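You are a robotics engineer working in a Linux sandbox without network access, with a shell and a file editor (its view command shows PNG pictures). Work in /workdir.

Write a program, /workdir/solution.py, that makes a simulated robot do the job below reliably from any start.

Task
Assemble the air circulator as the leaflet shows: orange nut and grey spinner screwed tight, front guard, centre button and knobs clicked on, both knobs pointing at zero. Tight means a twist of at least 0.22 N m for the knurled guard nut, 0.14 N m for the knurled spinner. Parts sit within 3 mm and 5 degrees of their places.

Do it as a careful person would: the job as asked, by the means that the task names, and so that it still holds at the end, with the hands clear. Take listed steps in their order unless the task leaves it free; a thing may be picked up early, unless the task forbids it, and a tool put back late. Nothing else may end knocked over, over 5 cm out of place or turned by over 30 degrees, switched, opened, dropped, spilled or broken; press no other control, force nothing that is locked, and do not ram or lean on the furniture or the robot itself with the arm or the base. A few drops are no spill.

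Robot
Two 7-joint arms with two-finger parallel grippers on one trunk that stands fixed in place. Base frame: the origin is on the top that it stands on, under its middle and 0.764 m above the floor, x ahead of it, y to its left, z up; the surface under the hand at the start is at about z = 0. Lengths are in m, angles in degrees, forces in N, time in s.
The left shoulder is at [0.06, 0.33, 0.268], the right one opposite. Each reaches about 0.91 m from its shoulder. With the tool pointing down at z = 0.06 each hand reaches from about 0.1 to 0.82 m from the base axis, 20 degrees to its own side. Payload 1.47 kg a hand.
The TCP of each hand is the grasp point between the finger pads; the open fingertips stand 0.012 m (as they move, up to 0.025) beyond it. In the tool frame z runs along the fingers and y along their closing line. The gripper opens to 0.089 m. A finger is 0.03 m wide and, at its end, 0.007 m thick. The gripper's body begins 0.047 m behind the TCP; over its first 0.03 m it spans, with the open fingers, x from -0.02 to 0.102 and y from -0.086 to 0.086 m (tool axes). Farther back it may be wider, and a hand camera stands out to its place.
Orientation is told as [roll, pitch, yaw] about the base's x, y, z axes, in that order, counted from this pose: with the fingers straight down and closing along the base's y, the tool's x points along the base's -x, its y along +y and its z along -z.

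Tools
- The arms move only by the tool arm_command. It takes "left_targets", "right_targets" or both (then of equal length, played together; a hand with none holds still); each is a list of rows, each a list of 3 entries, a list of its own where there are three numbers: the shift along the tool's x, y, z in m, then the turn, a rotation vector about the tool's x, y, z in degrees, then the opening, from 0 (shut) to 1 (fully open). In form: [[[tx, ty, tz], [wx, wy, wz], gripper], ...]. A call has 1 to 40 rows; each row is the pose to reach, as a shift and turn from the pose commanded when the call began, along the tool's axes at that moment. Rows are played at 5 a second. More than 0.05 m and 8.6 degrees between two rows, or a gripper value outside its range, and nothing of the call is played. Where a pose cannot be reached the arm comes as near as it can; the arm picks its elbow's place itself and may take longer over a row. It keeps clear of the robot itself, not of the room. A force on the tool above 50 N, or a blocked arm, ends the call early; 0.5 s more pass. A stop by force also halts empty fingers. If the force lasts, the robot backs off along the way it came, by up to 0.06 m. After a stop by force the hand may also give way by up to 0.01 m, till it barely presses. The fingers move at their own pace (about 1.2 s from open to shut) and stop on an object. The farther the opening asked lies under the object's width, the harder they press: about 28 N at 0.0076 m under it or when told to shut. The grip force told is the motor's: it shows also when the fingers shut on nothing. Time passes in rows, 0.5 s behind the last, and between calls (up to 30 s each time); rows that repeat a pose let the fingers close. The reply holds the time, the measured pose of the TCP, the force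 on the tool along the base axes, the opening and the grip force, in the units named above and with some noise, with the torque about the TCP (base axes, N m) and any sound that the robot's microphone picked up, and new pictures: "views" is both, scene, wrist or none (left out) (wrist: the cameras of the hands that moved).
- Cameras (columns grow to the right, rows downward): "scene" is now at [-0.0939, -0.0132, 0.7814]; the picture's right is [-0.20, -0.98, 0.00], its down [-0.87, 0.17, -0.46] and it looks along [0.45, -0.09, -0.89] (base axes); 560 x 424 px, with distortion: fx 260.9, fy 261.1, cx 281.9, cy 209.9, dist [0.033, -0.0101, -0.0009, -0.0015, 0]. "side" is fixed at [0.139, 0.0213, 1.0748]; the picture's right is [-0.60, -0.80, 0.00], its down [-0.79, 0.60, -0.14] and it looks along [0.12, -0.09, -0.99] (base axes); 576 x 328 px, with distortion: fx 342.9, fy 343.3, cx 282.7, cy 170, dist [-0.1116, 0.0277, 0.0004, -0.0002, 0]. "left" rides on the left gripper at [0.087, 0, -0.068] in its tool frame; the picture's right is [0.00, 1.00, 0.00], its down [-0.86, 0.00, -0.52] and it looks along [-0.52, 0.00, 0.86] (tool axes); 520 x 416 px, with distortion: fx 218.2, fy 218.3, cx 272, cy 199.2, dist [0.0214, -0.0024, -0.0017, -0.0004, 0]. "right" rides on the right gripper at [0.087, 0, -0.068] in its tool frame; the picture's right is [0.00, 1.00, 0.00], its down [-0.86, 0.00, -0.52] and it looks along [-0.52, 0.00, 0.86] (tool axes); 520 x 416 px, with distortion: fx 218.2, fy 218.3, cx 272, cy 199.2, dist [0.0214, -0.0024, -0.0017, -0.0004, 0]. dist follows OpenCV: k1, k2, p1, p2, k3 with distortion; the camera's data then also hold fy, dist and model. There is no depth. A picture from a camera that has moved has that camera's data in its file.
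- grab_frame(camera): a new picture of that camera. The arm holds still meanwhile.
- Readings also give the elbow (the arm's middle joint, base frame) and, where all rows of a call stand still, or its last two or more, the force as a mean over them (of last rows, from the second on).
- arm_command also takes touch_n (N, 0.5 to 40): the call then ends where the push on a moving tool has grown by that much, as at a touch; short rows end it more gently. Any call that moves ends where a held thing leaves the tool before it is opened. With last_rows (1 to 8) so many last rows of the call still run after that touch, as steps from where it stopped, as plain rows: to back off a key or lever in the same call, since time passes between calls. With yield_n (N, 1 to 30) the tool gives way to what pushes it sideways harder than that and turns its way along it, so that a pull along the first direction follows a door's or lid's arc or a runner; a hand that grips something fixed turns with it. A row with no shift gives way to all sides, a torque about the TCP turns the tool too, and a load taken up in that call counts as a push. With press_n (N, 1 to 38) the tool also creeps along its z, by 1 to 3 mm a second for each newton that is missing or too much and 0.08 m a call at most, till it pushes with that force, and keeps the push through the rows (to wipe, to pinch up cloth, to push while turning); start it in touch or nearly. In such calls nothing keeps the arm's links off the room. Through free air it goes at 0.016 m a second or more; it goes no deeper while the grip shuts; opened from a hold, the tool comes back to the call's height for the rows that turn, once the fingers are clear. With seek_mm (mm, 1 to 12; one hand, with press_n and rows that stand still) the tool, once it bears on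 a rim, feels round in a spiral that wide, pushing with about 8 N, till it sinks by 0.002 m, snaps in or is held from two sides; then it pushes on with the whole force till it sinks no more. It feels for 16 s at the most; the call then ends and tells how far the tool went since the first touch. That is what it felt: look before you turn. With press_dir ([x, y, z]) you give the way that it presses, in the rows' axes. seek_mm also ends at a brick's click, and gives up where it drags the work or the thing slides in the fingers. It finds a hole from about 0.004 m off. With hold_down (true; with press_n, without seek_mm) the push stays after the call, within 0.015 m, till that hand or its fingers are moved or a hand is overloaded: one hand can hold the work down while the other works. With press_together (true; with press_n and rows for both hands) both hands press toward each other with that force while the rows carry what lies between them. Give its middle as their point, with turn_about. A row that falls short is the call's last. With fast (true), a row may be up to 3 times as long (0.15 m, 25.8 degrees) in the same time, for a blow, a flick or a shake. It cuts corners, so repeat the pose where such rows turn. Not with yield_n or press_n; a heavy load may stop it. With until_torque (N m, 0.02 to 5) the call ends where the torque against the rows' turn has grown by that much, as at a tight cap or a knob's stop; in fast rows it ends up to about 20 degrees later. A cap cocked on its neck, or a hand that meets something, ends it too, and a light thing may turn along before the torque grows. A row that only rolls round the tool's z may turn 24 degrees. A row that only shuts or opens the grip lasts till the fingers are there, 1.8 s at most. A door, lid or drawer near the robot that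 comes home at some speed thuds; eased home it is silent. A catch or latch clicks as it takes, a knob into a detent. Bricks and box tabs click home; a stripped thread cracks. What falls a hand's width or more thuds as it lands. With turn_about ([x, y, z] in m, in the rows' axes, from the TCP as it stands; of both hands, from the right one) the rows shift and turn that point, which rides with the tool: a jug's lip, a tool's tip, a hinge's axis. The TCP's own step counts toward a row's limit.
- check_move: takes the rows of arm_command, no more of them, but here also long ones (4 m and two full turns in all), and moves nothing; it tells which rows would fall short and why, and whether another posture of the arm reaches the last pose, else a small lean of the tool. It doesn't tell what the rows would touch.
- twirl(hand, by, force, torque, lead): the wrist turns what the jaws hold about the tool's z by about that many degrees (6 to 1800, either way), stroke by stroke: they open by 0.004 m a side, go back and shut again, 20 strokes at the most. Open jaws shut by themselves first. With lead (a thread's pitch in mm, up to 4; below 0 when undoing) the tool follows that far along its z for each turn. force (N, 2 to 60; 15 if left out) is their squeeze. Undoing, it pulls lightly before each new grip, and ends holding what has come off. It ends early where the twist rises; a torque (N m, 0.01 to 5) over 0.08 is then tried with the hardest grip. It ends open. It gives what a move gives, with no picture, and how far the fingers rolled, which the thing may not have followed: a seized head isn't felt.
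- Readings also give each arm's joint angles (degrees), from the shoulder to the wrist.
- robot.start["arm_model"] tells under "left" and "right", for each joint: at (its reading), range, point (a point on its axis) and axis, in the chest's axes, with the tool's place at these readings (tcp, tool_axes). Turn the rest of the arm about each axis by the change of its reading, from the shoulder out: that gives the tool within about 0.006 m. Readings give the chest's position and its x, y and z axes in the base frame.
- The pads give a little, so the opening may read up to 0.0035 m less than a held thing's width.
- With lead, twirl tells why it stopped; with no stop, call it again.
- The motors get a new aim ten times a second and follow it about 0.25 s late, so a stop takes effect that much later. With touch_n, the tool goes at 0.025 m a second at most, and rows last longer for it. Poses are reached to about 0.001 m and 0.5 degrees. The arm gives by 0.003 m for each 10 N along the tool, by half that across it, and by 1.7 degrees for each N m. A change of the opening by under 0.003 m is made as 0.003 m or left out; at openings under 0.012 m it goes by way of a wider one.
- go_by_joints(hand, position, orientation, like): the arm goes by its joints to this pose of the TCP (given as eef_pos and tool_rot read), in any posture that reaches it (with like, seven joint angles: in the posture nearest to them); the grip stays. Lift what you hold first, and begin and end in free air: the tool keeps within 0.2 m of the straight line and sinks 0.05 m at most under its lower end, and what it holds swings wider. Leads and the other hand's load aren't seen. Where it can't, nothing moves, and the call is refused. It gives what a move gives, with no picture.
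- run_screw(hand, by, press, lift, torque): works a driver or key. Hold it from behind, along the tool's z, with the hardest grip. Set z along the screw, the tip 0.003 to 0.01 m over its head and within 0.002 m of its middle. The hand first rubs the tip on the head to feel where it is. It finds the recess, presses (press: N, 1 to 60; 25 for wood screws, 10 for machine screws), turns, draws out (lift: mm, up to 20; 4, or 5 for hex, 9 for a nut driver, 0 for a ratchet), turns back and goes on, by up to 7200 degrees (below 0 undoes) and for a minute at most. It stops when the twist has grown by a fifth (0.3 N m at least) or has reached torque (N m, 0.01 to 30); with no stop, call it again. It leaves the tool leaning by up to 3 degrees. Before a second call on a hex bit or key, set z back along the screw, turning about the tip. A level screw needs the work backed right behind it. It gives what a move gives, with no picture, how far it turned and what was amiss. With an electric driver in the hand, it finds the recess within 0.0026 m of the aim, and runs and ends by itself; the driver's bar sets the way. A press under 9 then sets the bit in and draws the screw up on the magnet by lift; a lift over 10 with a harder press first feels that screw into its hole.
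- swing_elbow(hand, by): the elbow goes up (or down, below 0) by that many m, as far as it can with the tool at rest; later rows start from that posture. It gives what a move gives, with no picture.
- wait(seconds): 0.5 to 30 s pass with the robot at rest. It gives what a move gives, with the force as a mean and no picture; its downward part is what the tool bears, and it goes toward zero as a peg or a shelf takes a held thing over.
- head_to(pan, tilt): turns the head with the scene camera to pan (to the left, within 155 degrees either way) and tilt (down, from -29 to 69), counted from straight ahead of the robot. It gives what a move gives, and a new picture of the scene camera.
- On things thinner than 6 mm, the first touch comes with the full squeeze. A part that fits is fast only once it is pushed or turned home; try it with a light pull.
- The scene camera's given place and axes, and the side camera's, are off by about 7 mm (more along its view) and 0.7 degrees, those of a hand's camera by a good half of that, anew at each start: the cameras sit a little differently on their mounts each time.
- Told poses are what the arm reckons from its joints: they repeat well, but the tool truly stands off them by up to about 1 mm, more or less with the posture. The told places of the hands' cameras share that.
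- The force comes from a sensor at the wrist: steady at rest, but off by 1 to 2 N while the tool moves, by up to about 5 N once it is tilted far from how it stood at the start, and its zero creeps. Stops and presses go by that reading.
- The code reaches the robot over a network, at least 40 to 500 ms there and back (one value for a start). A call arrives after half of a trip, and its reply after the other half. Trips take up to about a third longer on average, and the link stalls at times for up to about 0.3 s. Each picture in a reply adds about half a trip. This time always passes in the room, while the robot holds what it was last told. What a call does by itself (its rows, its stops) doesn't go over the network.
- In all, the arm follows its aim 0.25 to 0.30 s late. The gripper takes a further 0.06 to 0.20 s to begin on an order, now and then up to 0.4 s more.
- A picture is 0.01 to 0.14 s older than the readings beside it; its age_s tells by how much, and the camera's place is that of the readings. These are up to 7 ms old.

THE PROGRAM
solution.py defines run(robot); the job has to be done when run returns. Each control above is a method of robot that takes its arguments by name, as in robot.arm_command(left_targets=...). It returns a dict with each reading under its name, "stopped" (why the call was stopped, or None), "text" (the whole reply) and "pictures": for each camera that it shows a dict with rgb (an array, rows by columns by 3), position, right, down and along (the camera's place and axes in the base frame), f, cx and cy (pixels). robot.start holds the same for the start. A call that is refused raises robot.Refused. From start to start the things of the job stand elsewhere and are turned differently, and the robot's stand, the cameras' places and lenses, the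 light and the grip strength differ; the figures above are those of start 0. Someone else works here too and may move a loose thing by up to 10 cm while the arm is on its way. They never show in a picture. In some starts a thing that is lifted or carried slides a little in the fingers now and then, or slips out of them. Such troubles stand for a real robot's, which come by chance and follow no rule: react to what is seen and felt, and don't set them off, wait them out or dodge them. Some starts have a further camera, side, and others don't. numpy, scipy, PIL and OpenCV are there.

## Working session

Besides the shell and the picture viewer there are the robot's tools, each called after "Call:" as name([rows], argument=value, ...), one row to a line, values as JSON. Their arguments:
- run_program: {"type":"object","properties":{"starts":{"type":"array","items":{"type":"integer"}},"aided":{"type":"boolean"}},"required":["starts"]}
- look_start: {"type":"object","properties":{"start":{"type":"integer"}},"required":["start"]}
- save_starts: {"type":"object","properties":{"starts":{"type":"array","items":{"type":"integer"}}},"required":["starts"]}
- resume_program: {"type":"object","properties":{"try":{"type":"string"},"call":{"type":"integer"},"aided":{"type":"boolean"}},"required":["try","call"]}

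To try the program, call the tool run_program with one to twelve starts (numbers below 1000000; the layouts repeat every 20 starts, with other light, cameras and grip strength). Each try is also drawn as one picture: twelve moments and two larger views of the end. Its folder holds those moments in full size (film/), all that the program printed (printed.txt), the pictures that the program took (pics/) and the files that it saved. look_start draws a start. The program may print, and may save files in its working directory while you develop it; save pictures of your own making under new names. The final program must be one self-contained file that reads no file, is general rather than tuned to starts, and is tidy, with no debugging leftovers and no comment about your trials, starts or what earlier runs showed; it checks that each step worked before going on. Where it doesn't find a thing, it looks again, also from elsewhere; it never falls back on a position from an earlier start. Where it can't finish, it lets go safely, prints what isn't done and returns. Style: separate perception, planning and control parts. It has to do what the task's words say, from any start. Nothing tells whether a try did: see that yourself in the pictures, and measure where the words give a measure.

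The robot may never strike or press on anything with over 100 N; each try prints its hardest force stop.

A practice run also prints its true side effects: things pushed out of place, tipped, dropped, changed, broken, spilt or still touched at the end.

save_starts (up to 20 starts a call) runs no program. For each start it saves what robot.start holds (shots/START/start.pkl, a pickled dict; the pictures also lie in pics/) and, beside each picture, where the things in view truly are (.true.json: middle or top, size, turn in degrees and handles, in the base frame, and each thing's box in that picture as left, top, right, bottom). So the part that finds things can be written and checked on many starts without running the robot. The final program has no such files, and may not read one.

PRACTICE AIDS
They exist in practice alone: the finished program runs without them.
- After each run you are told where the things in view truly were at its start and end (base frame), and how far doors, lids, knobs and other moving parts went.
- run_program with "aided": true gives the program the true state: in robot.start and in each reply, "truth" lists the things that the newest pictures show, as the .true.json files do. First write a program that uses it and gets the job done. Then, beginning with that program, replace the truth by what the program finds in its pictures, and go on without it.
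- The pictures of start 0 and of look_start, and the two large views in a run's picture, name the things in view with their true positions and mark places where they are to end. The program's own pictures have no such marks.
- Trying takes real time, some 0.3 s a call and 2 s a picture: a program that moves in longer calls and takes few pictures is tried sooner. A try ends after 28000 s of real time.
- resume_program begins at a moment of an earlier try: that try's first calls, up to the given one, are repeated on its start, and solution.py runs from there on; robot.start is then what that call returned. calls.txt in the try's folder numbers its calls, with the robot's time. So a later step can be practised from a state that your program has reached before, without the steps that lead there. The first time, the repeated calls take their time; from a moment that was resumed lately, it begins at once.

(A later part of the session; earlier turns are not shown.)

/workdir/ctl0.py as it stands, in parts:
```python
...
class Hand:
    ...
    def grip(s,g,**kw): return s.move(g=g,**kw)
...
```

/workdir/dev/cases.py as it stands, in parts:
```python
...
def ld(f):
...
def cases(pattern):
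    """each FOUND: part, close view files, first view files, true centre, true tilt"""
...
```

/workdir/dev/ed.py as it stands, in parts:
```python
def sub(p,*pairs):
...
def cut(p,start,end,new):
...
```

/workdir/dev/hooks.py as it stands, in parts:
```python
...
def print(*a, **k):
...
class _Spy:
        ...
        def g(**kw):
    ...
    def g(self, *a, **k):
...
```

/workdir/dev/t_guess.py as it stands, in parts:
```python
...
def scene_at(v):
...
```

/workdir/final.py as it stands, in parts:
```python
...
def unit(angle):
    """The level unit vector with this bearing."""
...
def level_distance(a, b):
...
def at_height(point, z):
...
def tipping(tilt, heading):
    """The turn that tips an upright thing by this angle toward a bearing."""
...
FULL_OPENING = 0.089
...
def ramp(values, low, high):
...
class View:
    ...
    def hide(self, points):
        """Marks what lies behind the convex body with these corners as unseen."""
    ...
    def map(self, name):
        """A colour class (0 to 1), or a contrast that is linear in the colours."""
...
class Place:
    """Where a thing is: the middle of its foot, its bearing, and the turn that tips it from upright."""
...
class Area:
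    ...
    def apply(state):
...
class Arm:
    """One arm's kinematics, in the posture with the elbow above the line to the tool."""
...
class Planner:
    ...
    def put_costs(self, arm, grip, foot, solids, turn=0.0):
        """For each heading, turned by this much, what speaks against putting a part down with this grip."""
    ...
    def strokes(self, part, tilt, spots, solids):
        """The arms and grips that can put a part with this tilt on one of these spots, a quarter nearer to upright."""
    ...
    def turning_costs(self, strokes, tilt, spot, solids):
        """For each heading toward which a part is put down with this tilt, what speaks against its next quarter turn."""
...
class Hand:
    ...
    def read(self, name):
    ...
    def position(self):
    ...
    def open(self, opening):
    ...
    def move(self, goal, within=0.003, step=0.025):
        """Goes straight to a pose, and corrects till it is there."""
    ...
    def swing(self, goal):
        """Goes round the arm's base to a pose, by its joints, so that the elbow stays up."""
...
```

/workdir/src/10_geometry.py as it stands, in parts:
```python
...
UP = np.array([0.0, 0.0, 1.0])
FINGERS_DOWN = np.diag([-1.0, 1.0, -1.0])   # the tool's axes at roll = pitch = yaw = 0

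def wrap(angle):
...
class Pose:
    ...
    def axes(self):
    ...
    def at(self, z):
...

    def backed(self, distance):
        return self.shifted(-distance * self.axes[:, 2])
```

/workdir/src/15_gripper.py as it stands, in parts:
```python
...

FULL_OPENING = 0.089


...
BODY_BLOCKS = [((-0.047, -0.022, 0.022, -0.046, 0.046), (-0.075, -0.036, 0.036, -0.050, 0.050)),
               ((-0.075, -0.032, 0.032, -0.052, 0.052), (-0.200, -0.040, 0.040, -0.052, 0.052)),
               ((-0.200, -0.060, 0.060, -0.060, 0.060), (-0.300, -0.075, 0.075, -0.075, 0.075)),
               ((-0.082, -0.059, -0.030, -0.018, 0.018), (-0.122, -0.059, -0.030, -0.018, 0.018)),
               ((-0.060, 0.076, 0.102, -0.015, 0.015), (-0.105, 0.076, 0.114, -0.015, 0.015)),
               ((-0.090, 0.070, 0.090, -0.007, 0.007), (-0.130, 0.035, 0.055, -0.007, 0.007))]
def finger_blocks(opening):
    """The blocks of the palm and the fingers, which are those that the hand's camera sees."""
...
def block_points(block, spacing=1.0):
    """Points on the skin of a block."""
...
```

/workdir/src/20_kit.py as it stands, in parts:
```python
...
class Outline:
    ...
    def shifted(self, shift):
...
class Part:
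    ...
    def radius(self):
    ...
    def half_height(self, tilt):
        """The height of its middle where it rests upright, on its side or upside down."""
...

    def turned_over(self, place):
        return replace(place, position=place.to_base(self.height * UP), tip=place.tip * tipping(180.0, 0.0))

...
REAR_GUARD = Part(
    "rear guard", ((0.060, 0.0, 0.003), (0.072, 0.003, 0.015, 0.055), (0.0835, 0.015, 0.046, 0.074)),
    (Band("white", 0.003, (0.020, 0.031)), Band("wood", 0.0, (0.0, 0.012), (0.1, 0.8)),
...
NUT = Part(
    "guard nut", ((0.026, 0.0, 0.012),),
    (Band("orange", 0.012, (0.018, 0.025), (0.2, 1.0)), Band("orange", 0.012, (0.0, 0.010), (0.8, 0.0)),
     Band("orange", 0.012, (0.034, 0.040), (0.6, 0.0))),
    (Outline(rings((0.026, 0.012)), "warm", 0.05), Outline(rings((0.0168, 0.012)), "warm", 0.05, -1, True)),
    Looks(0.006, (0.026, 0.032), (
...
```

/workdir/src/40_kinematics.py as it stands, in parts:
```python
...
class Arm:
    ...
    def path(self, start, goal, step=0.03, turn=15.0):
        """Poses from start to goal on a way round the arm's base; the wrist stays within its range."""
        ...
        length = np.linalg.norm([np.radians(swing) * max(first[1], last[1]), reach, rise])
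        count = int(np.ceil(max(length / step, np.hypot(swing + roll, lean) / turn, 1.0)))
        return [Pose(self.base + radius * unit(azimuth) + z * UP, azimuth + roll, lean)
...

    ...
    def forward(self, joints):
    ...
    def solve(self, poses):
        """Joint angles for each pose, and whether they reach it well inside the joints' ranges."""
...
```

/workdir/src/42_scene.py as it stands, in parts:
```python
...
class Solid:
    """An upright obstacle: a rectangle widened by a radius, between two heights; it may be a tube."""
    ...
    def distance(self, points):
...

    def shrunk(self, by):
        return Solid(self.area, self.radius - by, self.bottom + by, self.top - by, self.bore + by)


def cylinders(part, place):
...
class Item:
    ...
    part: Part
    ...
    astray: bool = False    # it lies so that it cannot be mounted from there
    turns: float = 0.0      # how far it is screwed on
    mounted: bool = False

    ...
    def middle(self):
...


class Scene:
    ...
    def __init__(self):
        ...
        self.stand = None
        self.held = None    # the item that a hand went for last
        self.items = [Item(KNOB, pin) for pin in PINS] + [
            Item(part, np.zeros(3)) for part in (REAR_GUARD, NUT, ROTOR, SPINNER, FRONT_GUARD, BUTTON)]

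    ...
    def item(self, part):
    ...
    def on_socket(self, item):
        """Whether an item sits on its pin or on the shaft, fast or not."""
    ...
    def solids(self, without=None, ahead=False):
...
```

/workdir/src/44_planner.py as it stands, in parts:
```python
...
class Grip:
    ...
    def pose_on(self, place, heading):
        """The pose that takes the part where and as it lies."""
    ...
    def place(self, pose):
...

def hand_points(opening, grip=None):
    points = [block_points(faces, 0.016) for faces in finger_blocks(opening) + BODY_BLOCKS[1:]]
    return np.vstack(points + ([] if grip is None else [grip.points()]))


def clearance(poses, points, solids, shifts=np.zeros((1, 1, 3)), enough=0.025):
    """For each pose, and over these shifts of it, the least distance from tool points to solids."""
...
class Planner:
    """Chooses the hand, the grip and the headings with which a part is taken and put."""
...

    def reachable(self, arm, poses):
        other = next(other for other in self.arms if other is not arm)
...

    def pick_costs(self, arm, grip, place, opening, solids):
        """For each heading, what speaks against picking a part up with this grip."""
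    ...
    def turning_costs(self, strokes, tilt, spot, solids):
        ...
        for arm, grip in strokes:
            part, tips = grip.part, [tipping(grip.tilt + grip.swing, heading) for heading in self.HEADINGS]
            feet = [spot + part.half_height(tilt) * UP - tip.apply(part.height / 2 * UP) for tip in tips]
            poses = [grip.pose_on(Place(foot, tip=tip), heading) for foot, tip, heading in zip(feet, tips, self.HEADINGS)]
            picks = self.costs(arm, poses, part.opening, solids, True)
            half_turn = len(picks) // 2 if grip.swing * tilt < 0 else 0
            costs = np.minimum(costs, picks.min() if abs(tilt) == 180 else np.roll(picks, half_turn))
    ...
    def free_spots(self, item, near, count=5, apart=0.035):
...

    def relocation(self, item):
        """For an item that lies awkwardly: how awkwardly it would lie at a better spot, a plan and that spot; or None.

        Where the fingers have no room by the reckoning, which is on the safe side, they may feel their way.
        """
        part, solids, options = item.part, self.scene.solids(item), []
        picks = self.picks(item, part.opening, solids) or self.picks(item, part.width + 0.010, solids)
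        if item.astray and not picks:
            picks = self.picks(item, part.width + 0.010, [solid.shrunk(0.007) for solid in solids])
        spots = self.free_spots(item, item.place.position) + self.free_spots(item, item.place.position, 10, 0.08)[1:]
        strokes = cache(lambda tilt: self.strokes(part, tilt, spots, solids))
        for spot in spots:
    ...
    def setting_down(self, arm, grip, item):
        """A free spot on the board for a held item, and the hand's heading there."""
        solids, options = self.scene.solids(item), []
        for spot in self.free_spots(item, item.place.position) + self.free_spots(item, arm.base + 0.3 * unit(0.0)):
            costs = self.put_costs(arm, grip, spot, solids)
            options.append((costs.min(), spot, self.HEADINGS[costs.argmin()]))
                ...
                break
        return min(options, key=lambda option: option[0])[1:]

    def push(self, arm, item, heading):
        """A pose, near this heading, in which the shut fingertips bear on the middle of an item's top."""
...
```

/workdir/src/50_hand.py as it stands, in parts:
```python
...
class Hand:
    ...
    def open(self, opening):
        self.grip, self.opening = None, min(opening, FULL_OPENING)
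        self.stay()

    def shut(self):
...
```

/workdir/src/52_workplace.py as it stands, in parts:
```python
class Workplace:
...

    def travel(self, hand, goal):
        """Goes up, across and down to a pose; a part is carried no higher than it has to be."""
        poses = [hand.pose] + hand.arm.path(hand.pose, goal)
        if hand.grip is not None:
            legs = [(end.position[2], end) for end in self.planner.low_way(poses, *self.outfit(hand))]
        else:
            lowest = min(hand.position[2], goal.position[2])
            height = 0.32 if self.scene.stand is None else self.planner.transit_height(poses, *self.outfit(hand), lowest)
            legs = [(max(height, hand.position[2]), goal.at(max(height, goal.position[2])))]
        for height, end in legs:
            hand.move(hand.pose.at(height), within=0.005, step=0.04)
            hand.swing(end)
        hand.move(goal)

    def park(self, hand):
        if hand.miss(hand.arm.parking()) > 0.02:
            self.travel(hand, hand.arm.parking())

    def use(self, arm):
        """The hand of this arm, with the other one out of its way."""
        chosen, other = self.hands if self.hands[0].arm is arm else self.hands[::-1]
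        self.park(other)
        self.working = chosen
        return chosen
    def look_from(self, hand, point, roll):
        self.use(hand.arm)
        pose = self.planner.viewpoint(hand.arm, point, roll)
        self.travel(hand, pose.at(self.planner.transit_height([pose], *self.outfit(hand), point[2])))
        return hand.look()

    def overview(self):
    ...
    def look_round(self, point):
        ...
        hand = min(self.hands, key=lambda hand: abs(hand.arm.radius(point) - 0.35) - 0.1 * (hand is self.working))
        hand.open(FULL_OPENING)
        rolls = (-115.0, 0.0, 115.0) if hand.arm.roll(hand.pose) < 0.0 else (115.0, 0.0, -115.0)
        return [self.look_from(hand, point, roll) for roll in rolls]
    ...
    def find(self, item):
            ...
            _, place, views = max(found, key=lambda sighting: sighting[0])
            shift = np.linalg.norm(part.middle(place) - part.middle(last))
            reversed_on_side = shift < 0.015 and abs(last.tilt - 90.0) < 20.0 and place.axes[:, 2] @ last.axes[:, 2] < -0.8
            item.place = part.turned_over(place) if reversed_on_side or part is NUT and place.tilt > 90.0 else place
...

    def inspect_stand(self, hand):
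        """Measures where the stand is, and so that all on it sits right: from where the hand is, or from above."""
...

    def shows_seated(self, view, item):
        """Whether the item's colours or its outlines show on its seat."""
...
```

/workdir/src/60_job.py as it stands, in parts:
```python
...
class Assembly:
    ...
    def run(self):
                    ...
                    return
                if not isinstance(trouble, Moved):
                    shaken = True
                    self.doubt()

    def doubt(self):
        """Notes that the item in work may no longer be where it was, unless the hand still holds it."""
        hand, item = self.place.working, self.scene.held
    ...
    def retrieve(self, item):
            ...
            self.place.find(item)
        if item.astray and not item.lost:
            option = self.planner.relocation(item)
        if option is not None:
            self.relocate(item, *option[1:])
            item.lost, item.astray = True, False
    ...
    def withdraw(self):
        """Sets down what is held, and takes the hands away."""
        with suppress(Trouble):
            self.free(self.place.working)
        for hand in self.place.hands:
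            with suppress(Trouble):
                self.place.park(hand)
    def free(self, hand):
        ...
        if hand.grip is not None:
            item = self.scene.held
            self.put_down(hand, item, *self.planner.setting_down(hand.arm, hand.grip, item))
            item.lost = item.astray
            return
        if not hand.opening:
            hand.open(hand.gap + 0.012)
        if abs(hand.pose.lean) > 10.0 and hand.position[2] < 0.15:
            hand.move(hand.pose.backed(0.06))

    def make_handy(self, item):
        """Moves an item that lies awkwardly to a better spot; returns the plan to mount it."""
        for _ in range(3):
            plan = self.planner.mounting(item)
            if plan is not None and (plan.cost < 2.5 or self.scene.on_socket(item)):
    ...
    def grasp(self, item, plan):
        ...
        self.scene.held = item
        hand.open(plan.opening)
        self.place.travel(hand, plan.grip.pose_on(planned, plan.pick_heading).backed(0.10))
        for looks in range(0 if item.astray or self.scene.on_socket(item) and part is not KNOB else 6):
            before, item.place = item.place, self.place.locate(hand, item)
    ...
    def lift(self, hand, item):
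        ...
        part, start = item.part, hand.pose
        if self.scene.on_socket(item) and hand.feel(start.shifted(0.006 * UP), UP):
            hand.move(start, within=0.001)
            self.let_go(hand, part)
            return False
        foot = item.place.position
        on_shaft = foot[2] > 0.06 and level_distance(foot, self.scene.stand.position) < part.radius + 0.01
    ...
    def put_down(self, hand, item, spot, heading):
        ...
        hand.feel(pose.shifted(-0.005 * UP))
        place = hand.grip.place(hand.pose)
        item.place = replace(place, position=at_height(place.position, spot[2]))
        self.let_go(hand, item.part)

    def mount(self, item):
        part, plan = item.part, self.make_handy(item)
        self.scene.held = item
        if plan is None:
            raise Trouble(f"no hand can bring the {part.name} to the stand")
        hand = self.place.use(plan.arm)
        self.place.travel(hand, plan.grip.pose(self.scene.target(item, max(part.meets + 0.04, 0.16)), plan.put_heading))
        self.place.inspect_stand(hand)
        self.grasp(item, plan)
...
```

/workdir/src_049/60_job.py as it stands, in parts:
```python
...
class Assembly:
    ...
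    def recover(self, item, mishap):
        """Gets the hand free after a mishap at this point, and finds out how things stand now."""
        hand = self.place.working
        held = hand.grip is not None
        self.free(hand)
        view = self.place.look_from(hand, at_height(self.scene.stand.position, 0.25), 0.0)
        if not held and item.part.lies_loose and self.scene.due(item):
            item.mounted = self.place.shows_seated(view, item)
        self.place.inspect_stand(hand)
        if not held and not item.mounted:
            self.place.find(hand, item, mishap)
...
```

```bash
cd /workdir && (OMP_NUM_THREADS=1 python dev/t_plan.py > /tmp/plan_old.txt; true) && cat > /tmp/e6.py <<'EOF'
exec(open('dev/ed.py').read())
sub('20_kit.py',('((0.060, 0.0, 0.003), (0.072, 0.003, 0.015, 0.055), (0.0835, 0.015, 0.046, 0.074))','((0.076, 0.0, 0.003), (0.0835, 0.003, 0.046, 0.077))'))
sub('42_scene.py',('''
    def shrunk(self, by):
        return Solid(self.area, self.radius - by, self.bottom + by, self.top - by, self.bore + by)
''',''),
('''        self.held = None    # the item that a hand went for last
''','''        self.held = None    # the item that a hand went for last
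        self.snags = []     # poses at which something went wrong
'''))
sub('10_geometry.py',('''    def backed(self, distance):
        return self.shifted(-distance * self.axes[:, 2])
''','''    def backed(self, distance):
        return self.shifted(-distance * self.axes[:, 2])

    @property
    def steep(self):
        """Whether it leans so far that the wrist cannot be trusted to turn it to any heading."""
        return abs(self.lean) > 28.0

    def resembles(self, other):
        return (np.linalg.norm(self.position - other.position) < 0.05
                and abs(wrap(self.heading - other.heading)) < 25.0 and abs(self.lean - other.lean) < 10.0)
'''))
sub('40_kinematics.py',('np.hypot(swing + roll, lean) / turn','np.hypot(swing + roll, 3.0 * lean) / turn'))
cut('44_planner.py','    def reachable(','    def pick_costs(','''    def reachable(self, arm, poses, solids=()):
        """Whether the arm gets to each pose, with the hand and the forearm clear of the robot and of these solids."""
        joints, fine = arm.solve(poses)
        tcp, tool, links, _ = arm.forward(joints)
        camera, back, wrist, elbow = tcp + 0.1 * tool[..., 0], tcp - 0.25 * tool[..., 2], links[:, 5], links[:, 3]
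        other = next(other for other in self.arms if other is not arm)
        for points, column, room in ((tcp, other.base, 0.25), (camera, other.base, 0.19), (back, other.base, 0.2),
                                     (camera, arm.base, 0.14), (back, HEAD_COLUMN, 0.15)):
            fine &= np.linalg.norm((points - column)[:, :2], axis=1) > room
        for solid in solids:
            fine &= solid.distance(np.linspace(wrist, elbow, 6)).min(0) > 0.055
        return fine

    def costs(self, arm, poses, opening, solids, along_tool):
        """What speaks against each pose and the way to it; infinite where it cannot be used."""
        ways = np.array([-pose.axes[:, 2] if along_tool else UP for pose in poses])
        steep = any(pose.steep for pose in poses)
        above = [replace(pose.shifted(0.10 * way), lean=share * pose.lean)
                 for share in ((1.0, 0.5, 0.0) if steep else (1.0,)) for pose, way in zip(poses, ways)]
        usable = np.flatnonzero(self.reachable(arm, poses + above, solids if steep else ()).reshape(-1, len(poses)).all(0))
        costs = np.full(len(poses), np.inf)
        if len(usable):
            points = hand_points(opening)
            lowest = min(pose.position[2] + (points @ pose.axes[2]).min() for pose in poses)
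            shifts = (ways[usable, None] * np.array([[0.0], [0.025], [0.06], [0.10], [0.10]])
                      + np.outer([0.0, 0.0, 0.0, 0.0, 0.06], UP))
            room = clearance([poses[k] for k in usable], points, [solid for solid in solids if solid.top > lowest], shifts)
            roll = np.array([arm.roll(poses[k]) for k in usable])
            snags = np.array([sum(map(poses[k].resembles, self.scene.snags)) for k in usable])
            stretch = max(arm.radius(poses[0].position) - 0.5, 0.0)
            cost = 3.0 * ramp(room, 0.02, 0.0) ** 2 + 0.2 * (roll / 90.0) ** 2 + 8.0 * stretch + 2.0 * snags
            costs[usable] = np.where(room > self.least_room, cost, np.inf)
        return costs

''')
sub('44_planner.py',('self.least_room','0.0025'),
('''    points = [block_points(faces, 0.016) for faces in finger_blocks(opening) + BODY_BLOCKS[1:]]
    return np.vstack(points + ([] if grip is None else [grip.points()]))
''','''    return empty_hand_points(opening) if grip is None else np.vstack([empty_hand_points(opening), grip.points()])
'''),
('''def hand_points(''','''@cache
def empty_hand_points(opening):
    return np.vstack([block_points(faces, 0.0105 if faces[0][0] > 0.0 else 0.016)
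                      for faces in finger_blocks(opening) + BODY_BLOCKS[1:]])


def hand_points('''),
('''        """For an item that lies awkwardly: how awkwardly it would lie at a better spot, a plan and that spot; or None.

        Where the fingers have no room by the reckoning, which is on the safe side, they may feel their way.
        """
''','''        """For an item that lies awkwardly: how awkwardly it would lie at a better spot, a plan and that spot; or None."""
'''),
('''        picks = self.picks(item, part.opening, solids) or self.picks(item, part.width + 0.010, solids)
        if item.astray and not picks:
            picks = self.picks(item, part.width + 0.010, [solid.shrunk(0.007) for solid in solids])
''','''        picks = self.picks(item, part.opening, solids) or self.picks(item, part.width + 0.009, solids)
'''))
sub('15_gripper.py',('''FULL_OPENING = 0.089
''','''FULL_OPENING = 0.089
'''))
sub('10_geometry.py',('''FINGERS_DOWN =''','''HEAD_COLUMN = np.zeros(3)
FINGERS_DOWN ='''))
cut('52_workplace.py','    def travel(','    def park(','''    def travel(self, hand, goal):
        """Goes to a pose; a steep lean is given up before the hand travels, and taken up after."""
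        for pose in (hand.pose, goal):
            if pose.steep:
                sweep = [pose] + hand.arm.path(pose, replace(pose, lean=0.0))
                self.cross(hand, sweep[-1].at(self.planner.transit_height(sweep, *self.outfit(hand), pose.position[2])))
        self.cross(hand, goal)

    def cross(self, hand, goal):
        """Goes up, across and down to a pose; a part is carried no higher than it has to be."""
        poses = [hand.pose] + hand.arm.path(hand.pose, goal)
        if hand.grip is not None:
            legs = [(end.position[2], end) for end in self.planner.low_way(poses, *self.outfit(hand))]
        else:
            lowest = min(hand.position[2], goal.position[2])
            height = 0.32 if self.scene.stand is None else self.planner.transit_height(poses, *self.outfit(hand), lowest)
            legs = [(max(height, hand.position[2]), goal.at(max(height, goal.position[2])))]
        for height, end in legs:
            hand.move(hand.pose.at(height), within=0.005, step=0.04)
            hand.swing(end)
        hand.move(goal)

''')
EOF
python /tmp/e6.py; OMP_NUM_THREADS=1 python dev/t_plan.py > /tmp/plan_new.txt; diff <(cut -d' ' -f1,3- /tmp/plan_old.txt) <(cut -d' ' -f1,3- /tmp/plan_new.txt) | cut -c1-330; cut -d' ' -f2 /tmp/plan_old.txt | xargs;  cut -d' ' -f2 /tmp/plan_new.txt | xargs
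```

```text
1,20c1,20
< 0 kno:l-13/-115,-89/2.0 [kno:r+19/5,63/2.3[  94 -126]] kno:r/74,-63/0.3 [gua:r/-82,23/0.5[  96 -124]] [spi:r+19/-33,94/3.1[125 145]] rea:l/62,1/0.1 gua:r/-37,-2/1.7 rot:r/1,-2/0.0 spi:l/-131,0/0.5 fro:r/-1,-2/0.0 cen:r+26/1,-2/2.3
< 1 kno:l+13/17,74/2.1 kno:r+13/34,-3/1.8 [gua:r/-89,-51/0.6[ -34 -174]] rea:l/5,-4/0.0 gua:r/-51,-3/0.9 rot:l+7/13,4/1.1 spi:l/-25,4/0.1 fro:r/2,-3/0.0 cen:r/-4,-3/0.0
< 2 [kno:l+26/-20,-63/3.1[ 94 164]] kno:l/-44,67/0.7 kno:r+13/24,-8/1.8 [gua:l/-13,43/0.2[ -24 -164]] rea:l/3,-1/0.0 gua:l/3,-4/1.2 rot:l+19/24,-4/1.9 spi:l/-22,-4/0.1 fro:r/-3,2/0.0 cen:r/-3,2/0.0
< 3 kno:l+13/22,140/2.3 kno:r+13/38,97/2.3 rea:l/-13,-2/0.0 gua:l/-4,-3/0.7 rot:l+7/-15,-3/1.1 spi:l/-4,-3/0.0 fro:r/-5,0/0.8 cen:r/-1,0/0.8
< 4 [kno:l+19/-16,-65/2.6[ 94 164]] kno:l/-56,66/0.4 kno:r+13/19,-9/1.8 [gua:l/-14,54/0.5[ -34 -174]] rea:l/-0,-2/0.0 gua:l/54,4/1.0 rot:l+19/19,4/1.9 spi:l/-22,4/0.1 fro:r/4,1/0.0 cen:r/4,1/0.0
< 5 kno:l+13/29,83/2.1 kno:r+13/37,-0/1.8 [gua:r/-100,-48/0.8[ -34 -174]] rea:l/-4,-5/0.0 gua:r/-48,-1/1.1 rot:l+7/13,4/1.1 spi:l/-26,4/0.1 fro:r/4,-1/0.0 cen:r/-2,-1/0.0
< 6 kno:l+7/-21,13/1.2 kno:r+13/-21,-80/2.0 [gua:r/-71,-29/0.6[ -34 -174]] [spi:r/54,-78/1.2[ -45 -345]] rea:l/52,4/0.1 gua:r/-29,-1/1.0 rot:r/5,-1/0.0 spi:r/90,-1/1.2 fro:r/2,-1/0.0 cen:r+13/3,-1/1.5
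< 7 kno:l+13/19,73/1.9 kno:r+13/36,-1/1.9 [gua:r/-100,-49/0.7[ -34 -174]] rea:l/-4,-5/0.0 gua:r/-49,-1/1.0 rot:l+7/13,4/1.1 spi:l/-25,4/0.1 fro:r/4,-1/0.0 cen:r/-2,-1/0.0
< 8 kno:l+7/-19,24/1.2 kno:r+13/-18,-77/2.0 [gua:r/-53,22/0.5[ 106 -124]] [spi:r/-21,-56/0.6[ -25 -165]] rea:l/54,-3/0.1 gua:r/22,-4/1.1 rot:r/-5,-4/0.0 spi:r/-48,-4/0.1 fro:r/3,-4/0.0 cen:r+13/-4,-4/1.5
< 9 [kno:l+26/-21,-63/3.1[ 94 164]] kno:l/-44,68/0.8 kno:r+13/13,-19/2.4 [gua:l/-32,55/0.5[ -34 -174]] rea:l/3,-1/0.0 gua:l/55,-4/0.9 rot:l+19/24,-4/1.9 spi:l/-21,-4/0.1 fro:r/-3,2/0.0 cen:r/-4,2/0.0
< 10 kno:r/-38,-16/0.0 kno:r+7/25,-45/1.4 [gua:r/-67,88/0.3[ -84 -314]] [spi:r+13/-10,-56/1.8[ -25 -175]] rea:r/-35,-5/0.0 gua:r/88,1/0.8 rot:r/-0,1/0.0 spi:r/-27,1/0.1 fro:r/-2,1/0.0 cen:r+13/2,1/1.5
< 11 kno:r/-42,-23/0.1 kno:r+13/19,-63/2.0 [gua:r/-70,-79/0.6[ -54 -334]] [spi:r+19/-15,99/2.9[125 145]] rea:r/-39,2/0.0 gua:r/-79,-3/1.1 rot:r/5,-3/0.0 spi:r/129,-3/0.4 fro:r/-2,-3/0.0 cen:r+19/2,-3/1.9
< 12 [kno:l+26/-21,-63/3.1[ 94 164]] kno:l/-44,68/0.8 kno:r+13/13,-19/2.4 [gua:l/-12,55/0.4[ -34 -174]] rea:l/3,-1/0.0 gua:l/55,-4/0.9 rot:l+19/24,-4/1.9 spi:l/-21,-4/0.1 fro:r/-3,2/0.0 cen:r/-4,2/0.0
< 13 kno:r/-36,-9/0.0 kno:r/29,-38/0.1 [gua:r/-84,12/0.2[ -94 -304]] [spi:r+13/6,-24/1.7[ -25 -165]] rea:r/-33,2/0.0 gua:r/12,-1/0.6 rot:r/3,-1/0.0 spi:r/-24,-1/0.1 fro:r/1,-1/0.0 cen:r+13/-2,-1/1.5
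< 14 [kno:l+19/15,-49/2.5[ 94 164]] kno:l/-29,77/0.8 [kno:r+26/-42,106/4.6[ -26 -166]] kno:r/-63,88/0.8 [gua:r/-106,-53/0.4[ -24 -164]] [spi:r+7/-40,136/2.1[ 125 -135]] rea:l/1,-4/0.1 gua:r/87,-0/1.2 rot:l/34,-5/0.0 spi:r/145,-0/1.1 fro:r/4,-0/0.0 cen:r+19/-5,-0/1.9
< 15 kno:l+7/-0,8/1.2 [kno:r+19/2,49/2.2[-106   24]] kno:r/70,-55/0.3 [spi:r+19/-16,-38/2.2[-105   15]] rea:r/-42,1/0.0 gua:r/-94,-2/1.7 rot:r/2,-2/0.0 spi:r/-29,-2/0.1 fro:r/3,-2/0.0 cen:r+26/-0,-2/2.3
< 16 kno:r+13/-40,-13/1.9 [kno:r/22,-1/0.6[-106 -316]] kno:r+19/89,33/3.1 [gua:r/-54,-85/0.3[ -84 -314]] [spi:r+19/-0,105/3.0[125 145]] rea:r/-33,-4/0.0 gua:r/105,-2/0.8 rot:r/-1,-2/0.0 spi:r/136,-2/0.5 fro:r/-0,-2/0.0 cen:r+19/5,-2/1.9
< 17 kno:l+13/31,82/2.0 kno:r+13/39,5/1.6 [gua:r/-129,-55/0.5[ -24 -184]] rea:l/43,3/0.0 gua:r/-55,3/0.8 rot:l+7/5,4/1.1 spi:l/-25,4/0.1 fro:r/4,3/0.0 cen:r/-0,3/0.0
< 18 [kno:l+26/-21,-1/2.8[-96  34]] kno:l/-51,62/0.2 [kno:r+13/3,-3/1.7[-136  -76]] kno:l/-16,-3/0.0 rea:l/-7,2/0.0 gua:l/-2,-1/0.6 rot:l+19/-35,-1/1.9 spi:l/-1,-1/0.0 fro:r/-3,3/0.6 cen:r/-4,3/0.6
< 19 kno:l+13/23,75/2.1 kno:r+13/39,-1/1.8 [gua:r/-99,-47/0.8[ -34 -174]] rea:l/-2,-3/0.0 gua:r/-47,-1/1.1 rot:l+7/16,-4/1.1 spi:l/-24,-4/0.1 fro:r/-5,-1/0.0 cen:r/-1,-1/0.0
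---
> 0 kno:l-13/-115,-89/2.0 [kno:r+19/5,63/2.3[  94 -126]] kno:r/74,-63/0.3 [gua:r/-82,23/0.5[  96 -124]] [spi:r+19/-33,94/3.1[125 145]] rea:l/62,1/0.1 gua:r/-37,-2/1.6 rot:r/1,-2/0.0 spi:l/-131,0/0.5 fro:r/-1,-2/0.0 cen:r+26/1,-2/2.3
> 1 kno:l+13/17,74/2.1 kno:r+13/34,-3/1.8 [gua:r/-89,-51/0.6[ -34 -174]] rea:l/5,-4/0.0 gua:r/-51,-3/0.8 rot:l+7/13,4/1.1 spi:l/-25,4/0.1 fro:r/2,-3/0.0 cen:r/-4,-3/0.0
> 2 [kno:l+26/-20,-63/3.0[ 94 164]] kno:l/-44,67/0.7 kno:r+13/24,-8/1.8 [gua:l/-13,43/0.2[ -24 -164]] rea:l/3,-1/0.0 gua:l/3,-4/1.1 rot:l+19/24,-4/1.9 spi:l/-22,-4/0.0 fro:r/-3,2/0.0 cen:r/-3,2/0.0
> 3 kno:l+13/22,140/2.3 kno:r+13/38,97/2.3 rea:l/-13,-2/0.0 gua:l/-4,-3/0.5 rot:l+7/-15,-3/1.1 spi:l/-4,-3/0.0 fro:r/-5,0/0.8 cen:r/-1,0/0.8
> 4 [kno:l+19/-16,-65/2.6[ 94 164]] kno:l/-56,66/0.4 kno:r+13/19,-9/1.8 [gua:l/-14,54/0.5[ -34 -174]] rea:l/-0,-2/0.0 gua:l/54,4/0.9 rot:l+19/19,4/1.9 spi:l/-22,4/0.1 fro:r/4,1/0.0 cen:r/4,1/0.0
> 5 kno:l+13/29,83/2.1 kno:r+13/37,-0/1.8 [gua:r/-100,-48/0.8[ -34 -174]] rea:l/-4,-5/0.0 gua:r/-48,-1/1.0 rot:l+7/13,4/1.1 spi:l/-26,4/0.0 fro:r/4,-1/0.0 cen:r/-2,-1/0.0
> 6 kno:l+7/-21,13/1.2 kno:r+13/-21,-80/2.0 [gua:r/-71,-29/0.6[ -34 -174]] [spi:r/54,-78/1.2[ -45 -345]] rea:l/52,4/0.1 gua:r/-29,-1/0.9 rot:r/5,-1/0.0 spi:r/90,-1/1.1 fro:r/2,-1/0.0 cen:r+13/3,-1/1.5
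> 7 kno:l+13/19,73/1.9 kno:r+13/36,-1/1.9 [gua:r/-100,-49/0.7[ -34 -174]] rea:l/-4,-5/0.0 gua:r/-49,-1/0.9 rot:l+7/13,4/1.1 spi:l/-25,4/0.1 fro:r/4,-1/0.0 cen:r/-2,-1/0.0
> 8 kno:l+7/-19,24/1.2 kno:r+13/-18,-77/2.0 [gua:r/-53,22/0.5[ 106 -124]] [spi:r/-21,-56/0.6[ -25 -165]] rea:l/54,-3/0.1 gua:r/22,-4/1.0 rot:r/-5,-4/0.0 spi:r/-38,-4/0.2 fro:r/3,-4/0.0 cen:r+13/-4,-4/1.5
> 9 [kno:l+26/-21,-63/3.0[ 94 164]] kno:l/-44,68/0.8 kno:r+13/13,-19/2.4 [gua:l/-32,55/0.5[ -34 -174]] rea:l/3,-1/0.0 gua:l/55,-4/0.8 rot:l+19/24,-4/1.9 spi:l/-21,-4/0.0 fro:r/-3,2/0.0 cen:r/-4,2/0.0
> 10 kno:r/-38,-16/0.0 kno:r+7/25,-45/1.4 [gua:r/-67,88/0.3[ -84 -314]] [spi:r+13/-10,-56/1.8[ -25 -175]] rea:r/-35,-5/0.0 gua:r/88,1/0.6 rot:r/-0,1/0.0 spi:r/-27,1/0.2 fro:r/-2,1/0.0 cen:r+13/2,1/1.5
> 11 kno:r/-42,-23/0.1 kno:r+13/19,-63/2.0 [gua:r/-70,-79/0.6[ -54 -334]] [spi:r+19/-15,99/2.9[125 145]] rea:r/-39,2/0.0 gua:r/-79,-3/1.0 rot:r/5,-3/0.0 spi:r/129,-3/0.4 fro:r/-2,-3/0.0 cen:r+19/2,-3/1.9
> 12 [kno:l+26/-21,-63/3.0[ 94 164]] kno:l/-44,68/0.8 kno:r+13/13,-19/2.4 [gua:l/-12,55/0.4[ -34 -174]] rea:l/3,-1/0.0 gua:l/55,-4/0.8 rot:l+19/24,-4/1.9 spi:l/-21,-4/0.0 fro:r/-3,2/0.0 cen:r/-4,2/0.0
> 13 kno:r/-36,-9/0.0 kno:r/29,-38/0.1 [gua:r/-84,12/0.2[ -94 -304]] [spi:r+13/6,-24/1.7[ -25 -165]] rea:r/-33,2/0.0 gua:r/12,-1/0.4 rot:r/3,-1/0.0 spi:r/-14,-1/0.1 fro:r/1,-1/0.0 cen:r+13/-2,-1/1.5
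> 14 [kno:l+19/15,-49/2.5[ 94 164]] kno:l/-29,77/0.8 [kno:r+26/-42,106/4.6[ -26 -166]] kno:r/-73,78/0.8 [gua:r/-116,-53/0.5[ -24 -164]] [spi:r+7/-40,136/2.1[ 125 -135]] rea:l/1,-4/0.1 gua:r/87,-0/1.2 rot:l/34,-5/0.0 spi:r/145,-0/1.1 fro:r/4,-0/0.0 cen:r+19/-5,-0/1.9
> 15 kno:l+7/-0,8/1.2 [kno:r+19/2,49/2.2[-106   24]] kno:r/70,-55/0.3 [spi:r+19/-16,-38/2.2[-105   15]] rea:r/-42,1/0.0 gua:r/-94,-2/1.5 rot:r/2,-2/0.0 spi:r/-29,-2/0.0 fro:r/3,-2/0.0 cen:r+26/-0,-2/2.3
> 16 kno:r+13/-40,-13/1.9 [kno:r/22,-1/0.6[-106 -316]] kno:r+19/89,33/3.1 [gua:r/-54,-85/0.3[ -84 -314]] [spi:r+19/-0,105/3.0[125 145]] rea:r/-33,-4/0.0 gua:r/105,-2/0.7 rot:r/-1,-2/0.0 spi:r/136,-2/0.5 fro:r/-0,-2/0.0 cen:r+19/5,-2/1.9
> 17 kno:l+13/31,82/2.0 kno:r+13/39,5/1.6 [gua:r/-129,-55/0.5[ -24 -184]] rea:l/43,3/0.0 gua:r/-55,3/0.6 rot:l+7/5,4/1.1 spi:l/-25,4/0.0 fro:r/4,3/0.0 cen:r/-0,3/0.0
> 18 [kno:l+26/-21,-1/2.6[-96  34]] kno:l/-51,62/0.2 [kno:r+13/3,-3/1.7[-136  -76]] kno:l/-16,-3/0.0 rea:l/-7,2/0.0 gua:l/-2,-1/0.4 rot:l+19/-35,-1/1.9 spi:l/-1,-1/0.0 fro:r/-3,3/0.6 cen:r/-4,3/0.6
> 19 kno:l+13/23,75/2.1 kno:r+13/39,-1/1.8 [gua:r/-99,-47/0.8[ -34 -174]] rea:l/-2,-3/0.0 gua:r/-47,-1/0.9 rot:l+7/16,-4/1.1 spi:l/-24,-4/0.1 fro:r/-5,-1/0.0 cen:r/-1,-1/0.0
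7s 3s 6s 2s 4s 3s 4s 3s 3s 6s 3s 4s 6s 3s 10s 6s 14s 3s 5s 4s
8s 3s 6s 2s 5s 3s 4s 3s 3s 7s 3s 4s 6s 3s 9s 5s 14s 3s 5s 3s
```

```bash
cd /workdir && cat > /tmp/e7.py <<'EOF'
exec(open('dev/ed.py').read())
sub('20_kit.py',('''    def turned_over(self''','''    def laid(self, spot, tilt, heading, yaw=0.0):
        """Its place where it rests on a spot, tilted this far toward a heading."""
        tip = tipping(tilt, heading)
        return Place(spot + self.half_height(tilt) * UP - tip.apply(self.height / 2 * UP), yaw, tip)

    def turned_over(self'''))
sub('44_planner.py',('''            part, tips = grip.part, [tipping(grip.tilt + grip.swing, heading) for heading in self.HEADINGS]
            feet = [spot + part.half_height(tilt) * UP - tip.apply(part.height / 2 * UP) for tip in tips]
            poses = [grip.pose_on(Place(foot, tip=tip), heading) for foot, tip, heading in zip(feet, tips, self.HEADINGS)]
            picks = self.costs(arm, poses, part.opening, solids, True)
''','''            poses = [grip.pose_on(grip.part.laid(spot, grip.tilt + grip.swing, heading), heading) for heading in self.HEADINGS]
            picks = self.costs(arm, poses, grip.part.opening, solids, True)
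'''),
('''    def relocation(self, item):''','''    def spots_for(self, item):
        """Free spots near an item, and some all over the board."""
        return self.free_spots(item, item.place.position) + self.free_spots(item, item.place.position, 10, 0.08)[1:]

    def relocation(self, item):'''),
('''        spots = self.free_spots(item, item.place.position) + self.free_spots(item, item.place.position, 10, 0.08)[1:]
        strokes''','''        spots = self.spots_for(item)
        strokes'''),
('''        for spot in self.free_spots(item, item.place.position) + self.free_spots(item, arm.base + 0.3 * unit(0.0)):
''','''        for spot in self.spots_for(item):
'''),
('''        """A free spot on the board for a held item, and the hand's heading there."""''','''        """A free spot on the board for a held item and the hand's heading there, or None."""'''),
('''        return min(options, key=lambda option: option[0])[1:]

    def push''','''        cost, *option = min(options, key=lambda option: option[0], default=(np.inf,))
        return option if np.isfinite(cost) else None

    def push'''))
sub('50_hand.py',('''        self.grip, self.opening = None, min(opening, FULL_OPENING)
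        self.stay()
''','''        self.grip, before, self.opening = None, self.opening, min(opening, FULL_OPENING)
        if self.opening != before:
            self.stay()
'''))
sub('42_scene.py',('''    turns: float = 0.0      # how far it is screwed on
''','''    moves: int = 0          # how often it was moved to get it back
    turns: float = 0.0      # how far it is screwed on
'''))
sub('52_workplace.py',('''        self.use(hand.arm)
        pose = self.planner.viewpoint(hand.arm, point, roll)
        self.travel(hand, pose.at(self.planner.transit_height([pose], *self.outfit(hand), point[2])))
        return hand.look()
''','''        """A view from over a point; empty fingers open wide for it."""
        self.use(hand.arm)
        pose, (points, solids) = self.planner.viewpoint(hand.arm, point, roll), self.outfit(hand)
        points = np.vstack([points, hand_points(FULL_OPENING)])
        self.travel(hand, pose.at(self.planner.transit_height([pose], points, solids, point[2])))
        if hand.grip is None:
            hand.open(FULL_OPENING)
        return hand.look()
'''),
('''        hand.open(FULL_OPENING)
        rolls''','''        rolls'''),
('''            shift = np.linalg.norm(part.middle(place) - part.middle(last))
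''','''            if part.small and level_distance(place.position, self.scene.stand.position) < 0.12:
                self.follow_stand(views, 0.03)
            shift = np.linalg.norm(part.middle(place) - part.middle(last))
'''))
cut('52_workplace.py','    def inspect_stand(','    def shows_seated(','''    def follow_stand(self, views, radius):
        """Takes the stand's place from the view that shows it best; tells whether one does."""
        stand = max((self.stand_in(view, radius) for view in views), key=lambda place: place.quality)
        if stand.quality > 0.42:
            self.scene.stand = stand
        return stand.quality > 0.42

    def inspect_stand(self, hand):
        """Measures where the stand is, and so that all on it sits right: from where the hand is, or from above."""
        above = at_height(self.scene.stand.position, 0.28)
        for view in chain([hand.look()], (self.look_from(hand, above, roll) for roll in (0.0, 90.0, -90.0))):
            if hand.grip is not None:
                view.hide(hand.position + hand.grip.points() @ hand.axes.T)
            if self.follow_stand([view], 0.004) or self.follow_stand([view], 0.12):
                return
        raise Trouble("the motor stand does not show as it should")

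''')
sub('60_job.py',('''                if not isinstance(trouble, Moved):
                    shaken = True
                    self.doubt()
''','''                if not isinstance(trouble, Moved):
                    shaken = True
                    self.doubt()
                if not isinstance(trouble, (Moved, Slip)):
                    self.scene.snags.append(self.place.working.pose)
'''),
('''        if item.astray and not item.lost:
            option = self.planner.relocation(item)
        if option is not None:
''','''        if item.astray and not item.lost and item.moves < 14:
            option = self.planner.relocation(item)
        if option is not None:
            item.moves += 1
'''),
('''        with suppress(Trouble):
            self.free(self.place.working)
        for hand in self.place.hands:
''','''        hand = self.place.working
        with suppress(Trouble):
            self.free(hand)
        with suppress(Trouble):
            if hand.grip is not None:
                self.lower(hand, self.scene.held)
        for hand in self.place.hands:
'''),
('''            item = self.scene.held
            self.put_down(hand, item, *self.planner.setting_down(hand.arm, hand.grip, item))
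            item.lost = item.astray
            return
        if not hand.opening:
            hand.open(hand.gap + 0.012)
        if abs(hand.pose.lean) > 10.0 and hand.position[2] < 0.15:
            hand.move(hand.pose.backed(0.06))
''','''            item = self.scene.held
            option = self.planner.setting_down(hand.arm, hand.grip, item)
            if option is None:
                self.lower(hand, item)
            else:
                self.put_down(hand, item, *option)
            item.lost = item.astray or option is None
            return
        if not hand.opening:
            hand.open(hand.gap + 0.010)
        if abs(hand.pose.lean) > 5.0 and hand.position[2] < 0.2:
            hand.move(self.planner.way_out(hand.pose, *self.place.outfit(hand)))
'''),
('''        hand.open(plan.opening)
        self.place.travel(hand, plan.grip.pose_on(planned, plan.pick_heading).backed(0.10))
''','''        hand.open(min(plan.opening, hand.opening))
        self.place.travel(hand, plan.grip.pose_on(planned, plan.pick_heading).backed(0.10))
        hand.open(plan.opening)
'''),
('''        if self.scene.on_socket(item) and hand.feel(start.shifted(0.006 * UP), UP):
            hand.move(start, within=0.001)
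            self.let_go(hand, part)
            return False
''','''        if (item.astray or self.scene.on_socket(item)) and hand.feel(start.shifted(0.006 * UP), UP):
            hand.move(start, within=0.001)
            self.let_go(hand, part)
            if item.astray:
                raise Trouble(f"the {part.name} is caught")
            return False
'''),
('''        place = hand.grip.place(hand.pose)
        item.place = replace(place, position=at_height(place.position, spot[2]))
        self.let_go(hand, item.part)
''','''        place = hand.grip.place(hand.pose)
        item.place = item.part.laid(at_height(place.position, spot[2]), hand.grip.tilt, heading, place.yaw)
        self.let_go(hand, item.part)

    def lower(self, hand, item):
        """Sets what is held down on whatever lies under it."""
        for _ in range(3):
            if hand.feel(hand.pose.at(max(hand.position[2] - 0.15, 0.01)), step=0.004):
                break
        item.place = hand.grip.place(hand.pose)
        self.let_go(hand, item.part)
'''))
EOF
python /tmp/e7.py; sh mk.sh; cat > /tmp/d.py <<'EOF'
exec(open('dev/t_guess.py').read().split("def one")[0])
cs={c['name'][4:]:c for c in cases('051_*')}
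for name in sys.argv[1:]:
    c=cs[name]; vs=[ld(f) for f in c['close']]; sc,it=scene_at(vs[0]); w=Workplace.__new__(Workplace); w.scene=sc; st=vs[0].d['state']['start']
    it.place=w.attitude(vs,it,it.middle); it.astray=True; it.lost=False; s0=sc.stand; ok=w.follow_stand(vs,0.03) if it.part.small and level_distance(it.middle,s0.position)<0.12 else None
    if it.part is NUT and it.place.tilt>90: it.place=NUT.turned_over(it.place)
    P=Planner([Arm(st,'left'),Arm(st,'right')],sc); t0=time.time(); r=P.relocation(it)
    print(name,it.part.name,'stand',ok,(sc.stand.position-s0.position)*1e3,round(sc.stand.quality,2),'d',round(level_distance(it.middle,sc.stand.position),3),'tilt %.0f'%it.place.tilt, r and (round(r[0],1),r[1].arm.side,r[1].grip.lean,r[1].grip.swing,r[1].grip.foot*1e3,r[1].opening,r[1].pick_heading,round(r[1].cost,1),r[2]),'%.0fs'%(time.time()-t0), len(P.picks(it,it.part.width+0.009,sc.solids(it))))
EOF
python /tmp/d.py 146:417 146:483 146:550 145:690 148:758 148:925 150:499 145:377 140:806 141:141 147:769
```

```text
2096 final.py
146:417 guard nut stand True [ 1.15 -0.23  0.  ] 0.76 d 0.046 tilt 2 (np.float64(0.7), 'left', 0.0, 0.0, array([ 10.  ,  -0.  , -24.31]), 0.072, np.float64(280.0), np.float64(2.7), array([0.44, 0.09, 0.01])) 2s 5
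146:483 guard nut stand True [ 1.27 -0.93  0.  ] 0.77 d 0.053 tilt 2 None 3s 0
146:550 guard nut stand True [ 6.23 26.23  0.  ] 0.78 d 0.049 tilt 3 (np.float64(0.6), 'right', 0.0, 0.0, array([-10.  ,   0.  , -24.31]), 0.072, np.float64(100.0), np.float64(2.9), array([ 0.31, -0.21,  0.01])) 2s 0
145:690 spinner stand True [-0.22  0.3   0.  ] 0.86 d 0.064 tilt 96 None 2s 0
148:758 spinner stand True [1.08 0.09 0.  ] 0.86 d 0.054 tilt 175 None 4s 0
148:925 spinner stand True [24.48  6.68  0.  ] 0.78 d 0.053 tilt 174 (np.float64(17.8), 'right', 0.0, 0.0, array([-10.  ,   0.  , -30.19]), 0.055, np.float64(120.0), np.float64(17.8), array([0.21, 0.06, 0.01])) 6s 8
150:499 knob stand None [0. 0. 0.] 0.79 d 0.32 tilt 180 None 6s 8
145:377 guard nut stand True [0.58 0.87 0.  ] 0.73 d 0.008 tilt 19 (np.float64(0.5), 'left', 0.0, 0.0, array([-10.  ,   0.  , -24.31]), 0.072, np.float64(300.0), np.float64(1.1), array([0.43, 0.21, 0.01])) 1s 8
140:806 spinner stand True [0.21 0.24 0.  ] 0.9 d 0.066 tilt 158 None 4s 0
141:141 knob stand None [0. 0. 0.] 0.83 d 0.186 tilt 165 None 4s 0
147:769 centre button stand True [ 0.32 -0.2   0.  ] 0.85 d 0.045 tilt 12 (np.float64(0.0), 'right', 0.0, 0.0, array([  0.  ,   0.  , -26.63]), 0.06, np.float64(80.0), np.float64(0.3), array([ 0.31, -0.14,  0.01])) 0s 8
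```

```bash
cd /workdir && cat >> /tmp/d.py <<'EOF'
solids=sc.solids(it); spots=P.spots_for(it); picks=P.picks(it,it.part.opening,solids); print([(p.arm.side[0],p.grip.lean,p.grip.swing,p.grip.tilt,round(p.cost,1)) for p in picks])
S=P.strokes(it.part,180,spots,solids); print([(a.side,g.lean) for a,g in S])
for s in spots: print(s*1e3, [round(P.put_costs(p.arm,p.grip,s,solids).min(),1) for p in picks[:4]], [round(P.turning_costs([x],180,s,solids).min(),1) for x in S], [round(P.put_costs(a,g,s,solids).min(),1) for a,g in S])
EOF
python /tmp/d.py 150:499 | sed 's/np.float64//g'
```

```text
150:499 knob stand None [0. 0. 0.] 0.79 d 0.32 tilt 180 None 6s 8
[('l', 0.0, 0.0, 180.0, (15.6)), ('r', 0.0, 0.0, 180.0, (16.0)), ('l', 0.0, 0.0, 180.0, (16.4)), ('r', 0.0, 0.0, 180.0, (16.6)), ('l', 0.0, 0.0, 180.0, (16.8)), ('r', 0.0, 0.0, 180.0, (16.9)), ('l', 7.0, 0.0, 180.0, (17.1)), ('l', 7.0, 0.0, 180.0, (17.3))]
[('left', 33.0), ('right', 33.0)]
[279.58 176.45   9.  ] [(0.5), (0.9), (0.7), (0.9)] [(inf), (inf)] [(0.5), (2.0)]
[290.11 136.59   9.  ] [(0.6), (0.8), (0.8), (0.9)] [(inf), (inf)] [(0.9), (1.2)]
[462.2  -21.16   9.  ] [(1.7), (1.0), (1.3), (1.0)] [(inf), (inf)] [(2.9), (1.3)]
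[200.64  95.41   9.  ] [(0.4), (0.3), (0.1), (0.2)] [(inf), (inf)] [(1.3), (1.1)]
[280.77  86.46   9.  ] [(2.4), (2.3), (1.8), (2.0)] [(inf), (inf)] [(2.2), (inf)]
[462.2  -21.16   9.  ] [(1.7), (1.0), (1.3), (1.0)] [(inf), (inf)] [(2.9), (1.3)]
[200.64  95.41   9.  ] [(0.4), (0.3), (0.1), (0.2)] [(inf), (inf)] [(1.3), (1.1)]
[280.77  86.46   9.  ] [(2.4), (2.3), (1.8), (2.0)] [(inf), (inf)] [(2.2), (inf)]
[341.81   7.26   9.  ] [(inf), (inf), (inf), (inf)] [(inf), (inf)] [(inf), (inf)]
[ 466.01 -311.14    9.  ] [(inf), (1.6), (inf), (1.6)] [(inf), (inf)] [(inf), (inf)]
[ 268.27 -483.75    9.  ] [(inf), (0.0), (inf), (0.0)] [(inf), (inf)] [(inf), (2.3)]
[203.01 -84.58   9.  ] [(inf), (inf), (inf), (inf)] [(inf), (inf)] [(inf), (inf)]
[ 306.55 -353.24    9.  ] [(inf), (0.3), (inf), (0.8)] [(inf), (inf)] [(inf), (1.8)]
[ 463.25 -101.16    9.  ] [(1.6), (0.5), (1.5), (0.8)] [(inf), (inf)] [(inf), (1.9)]
```

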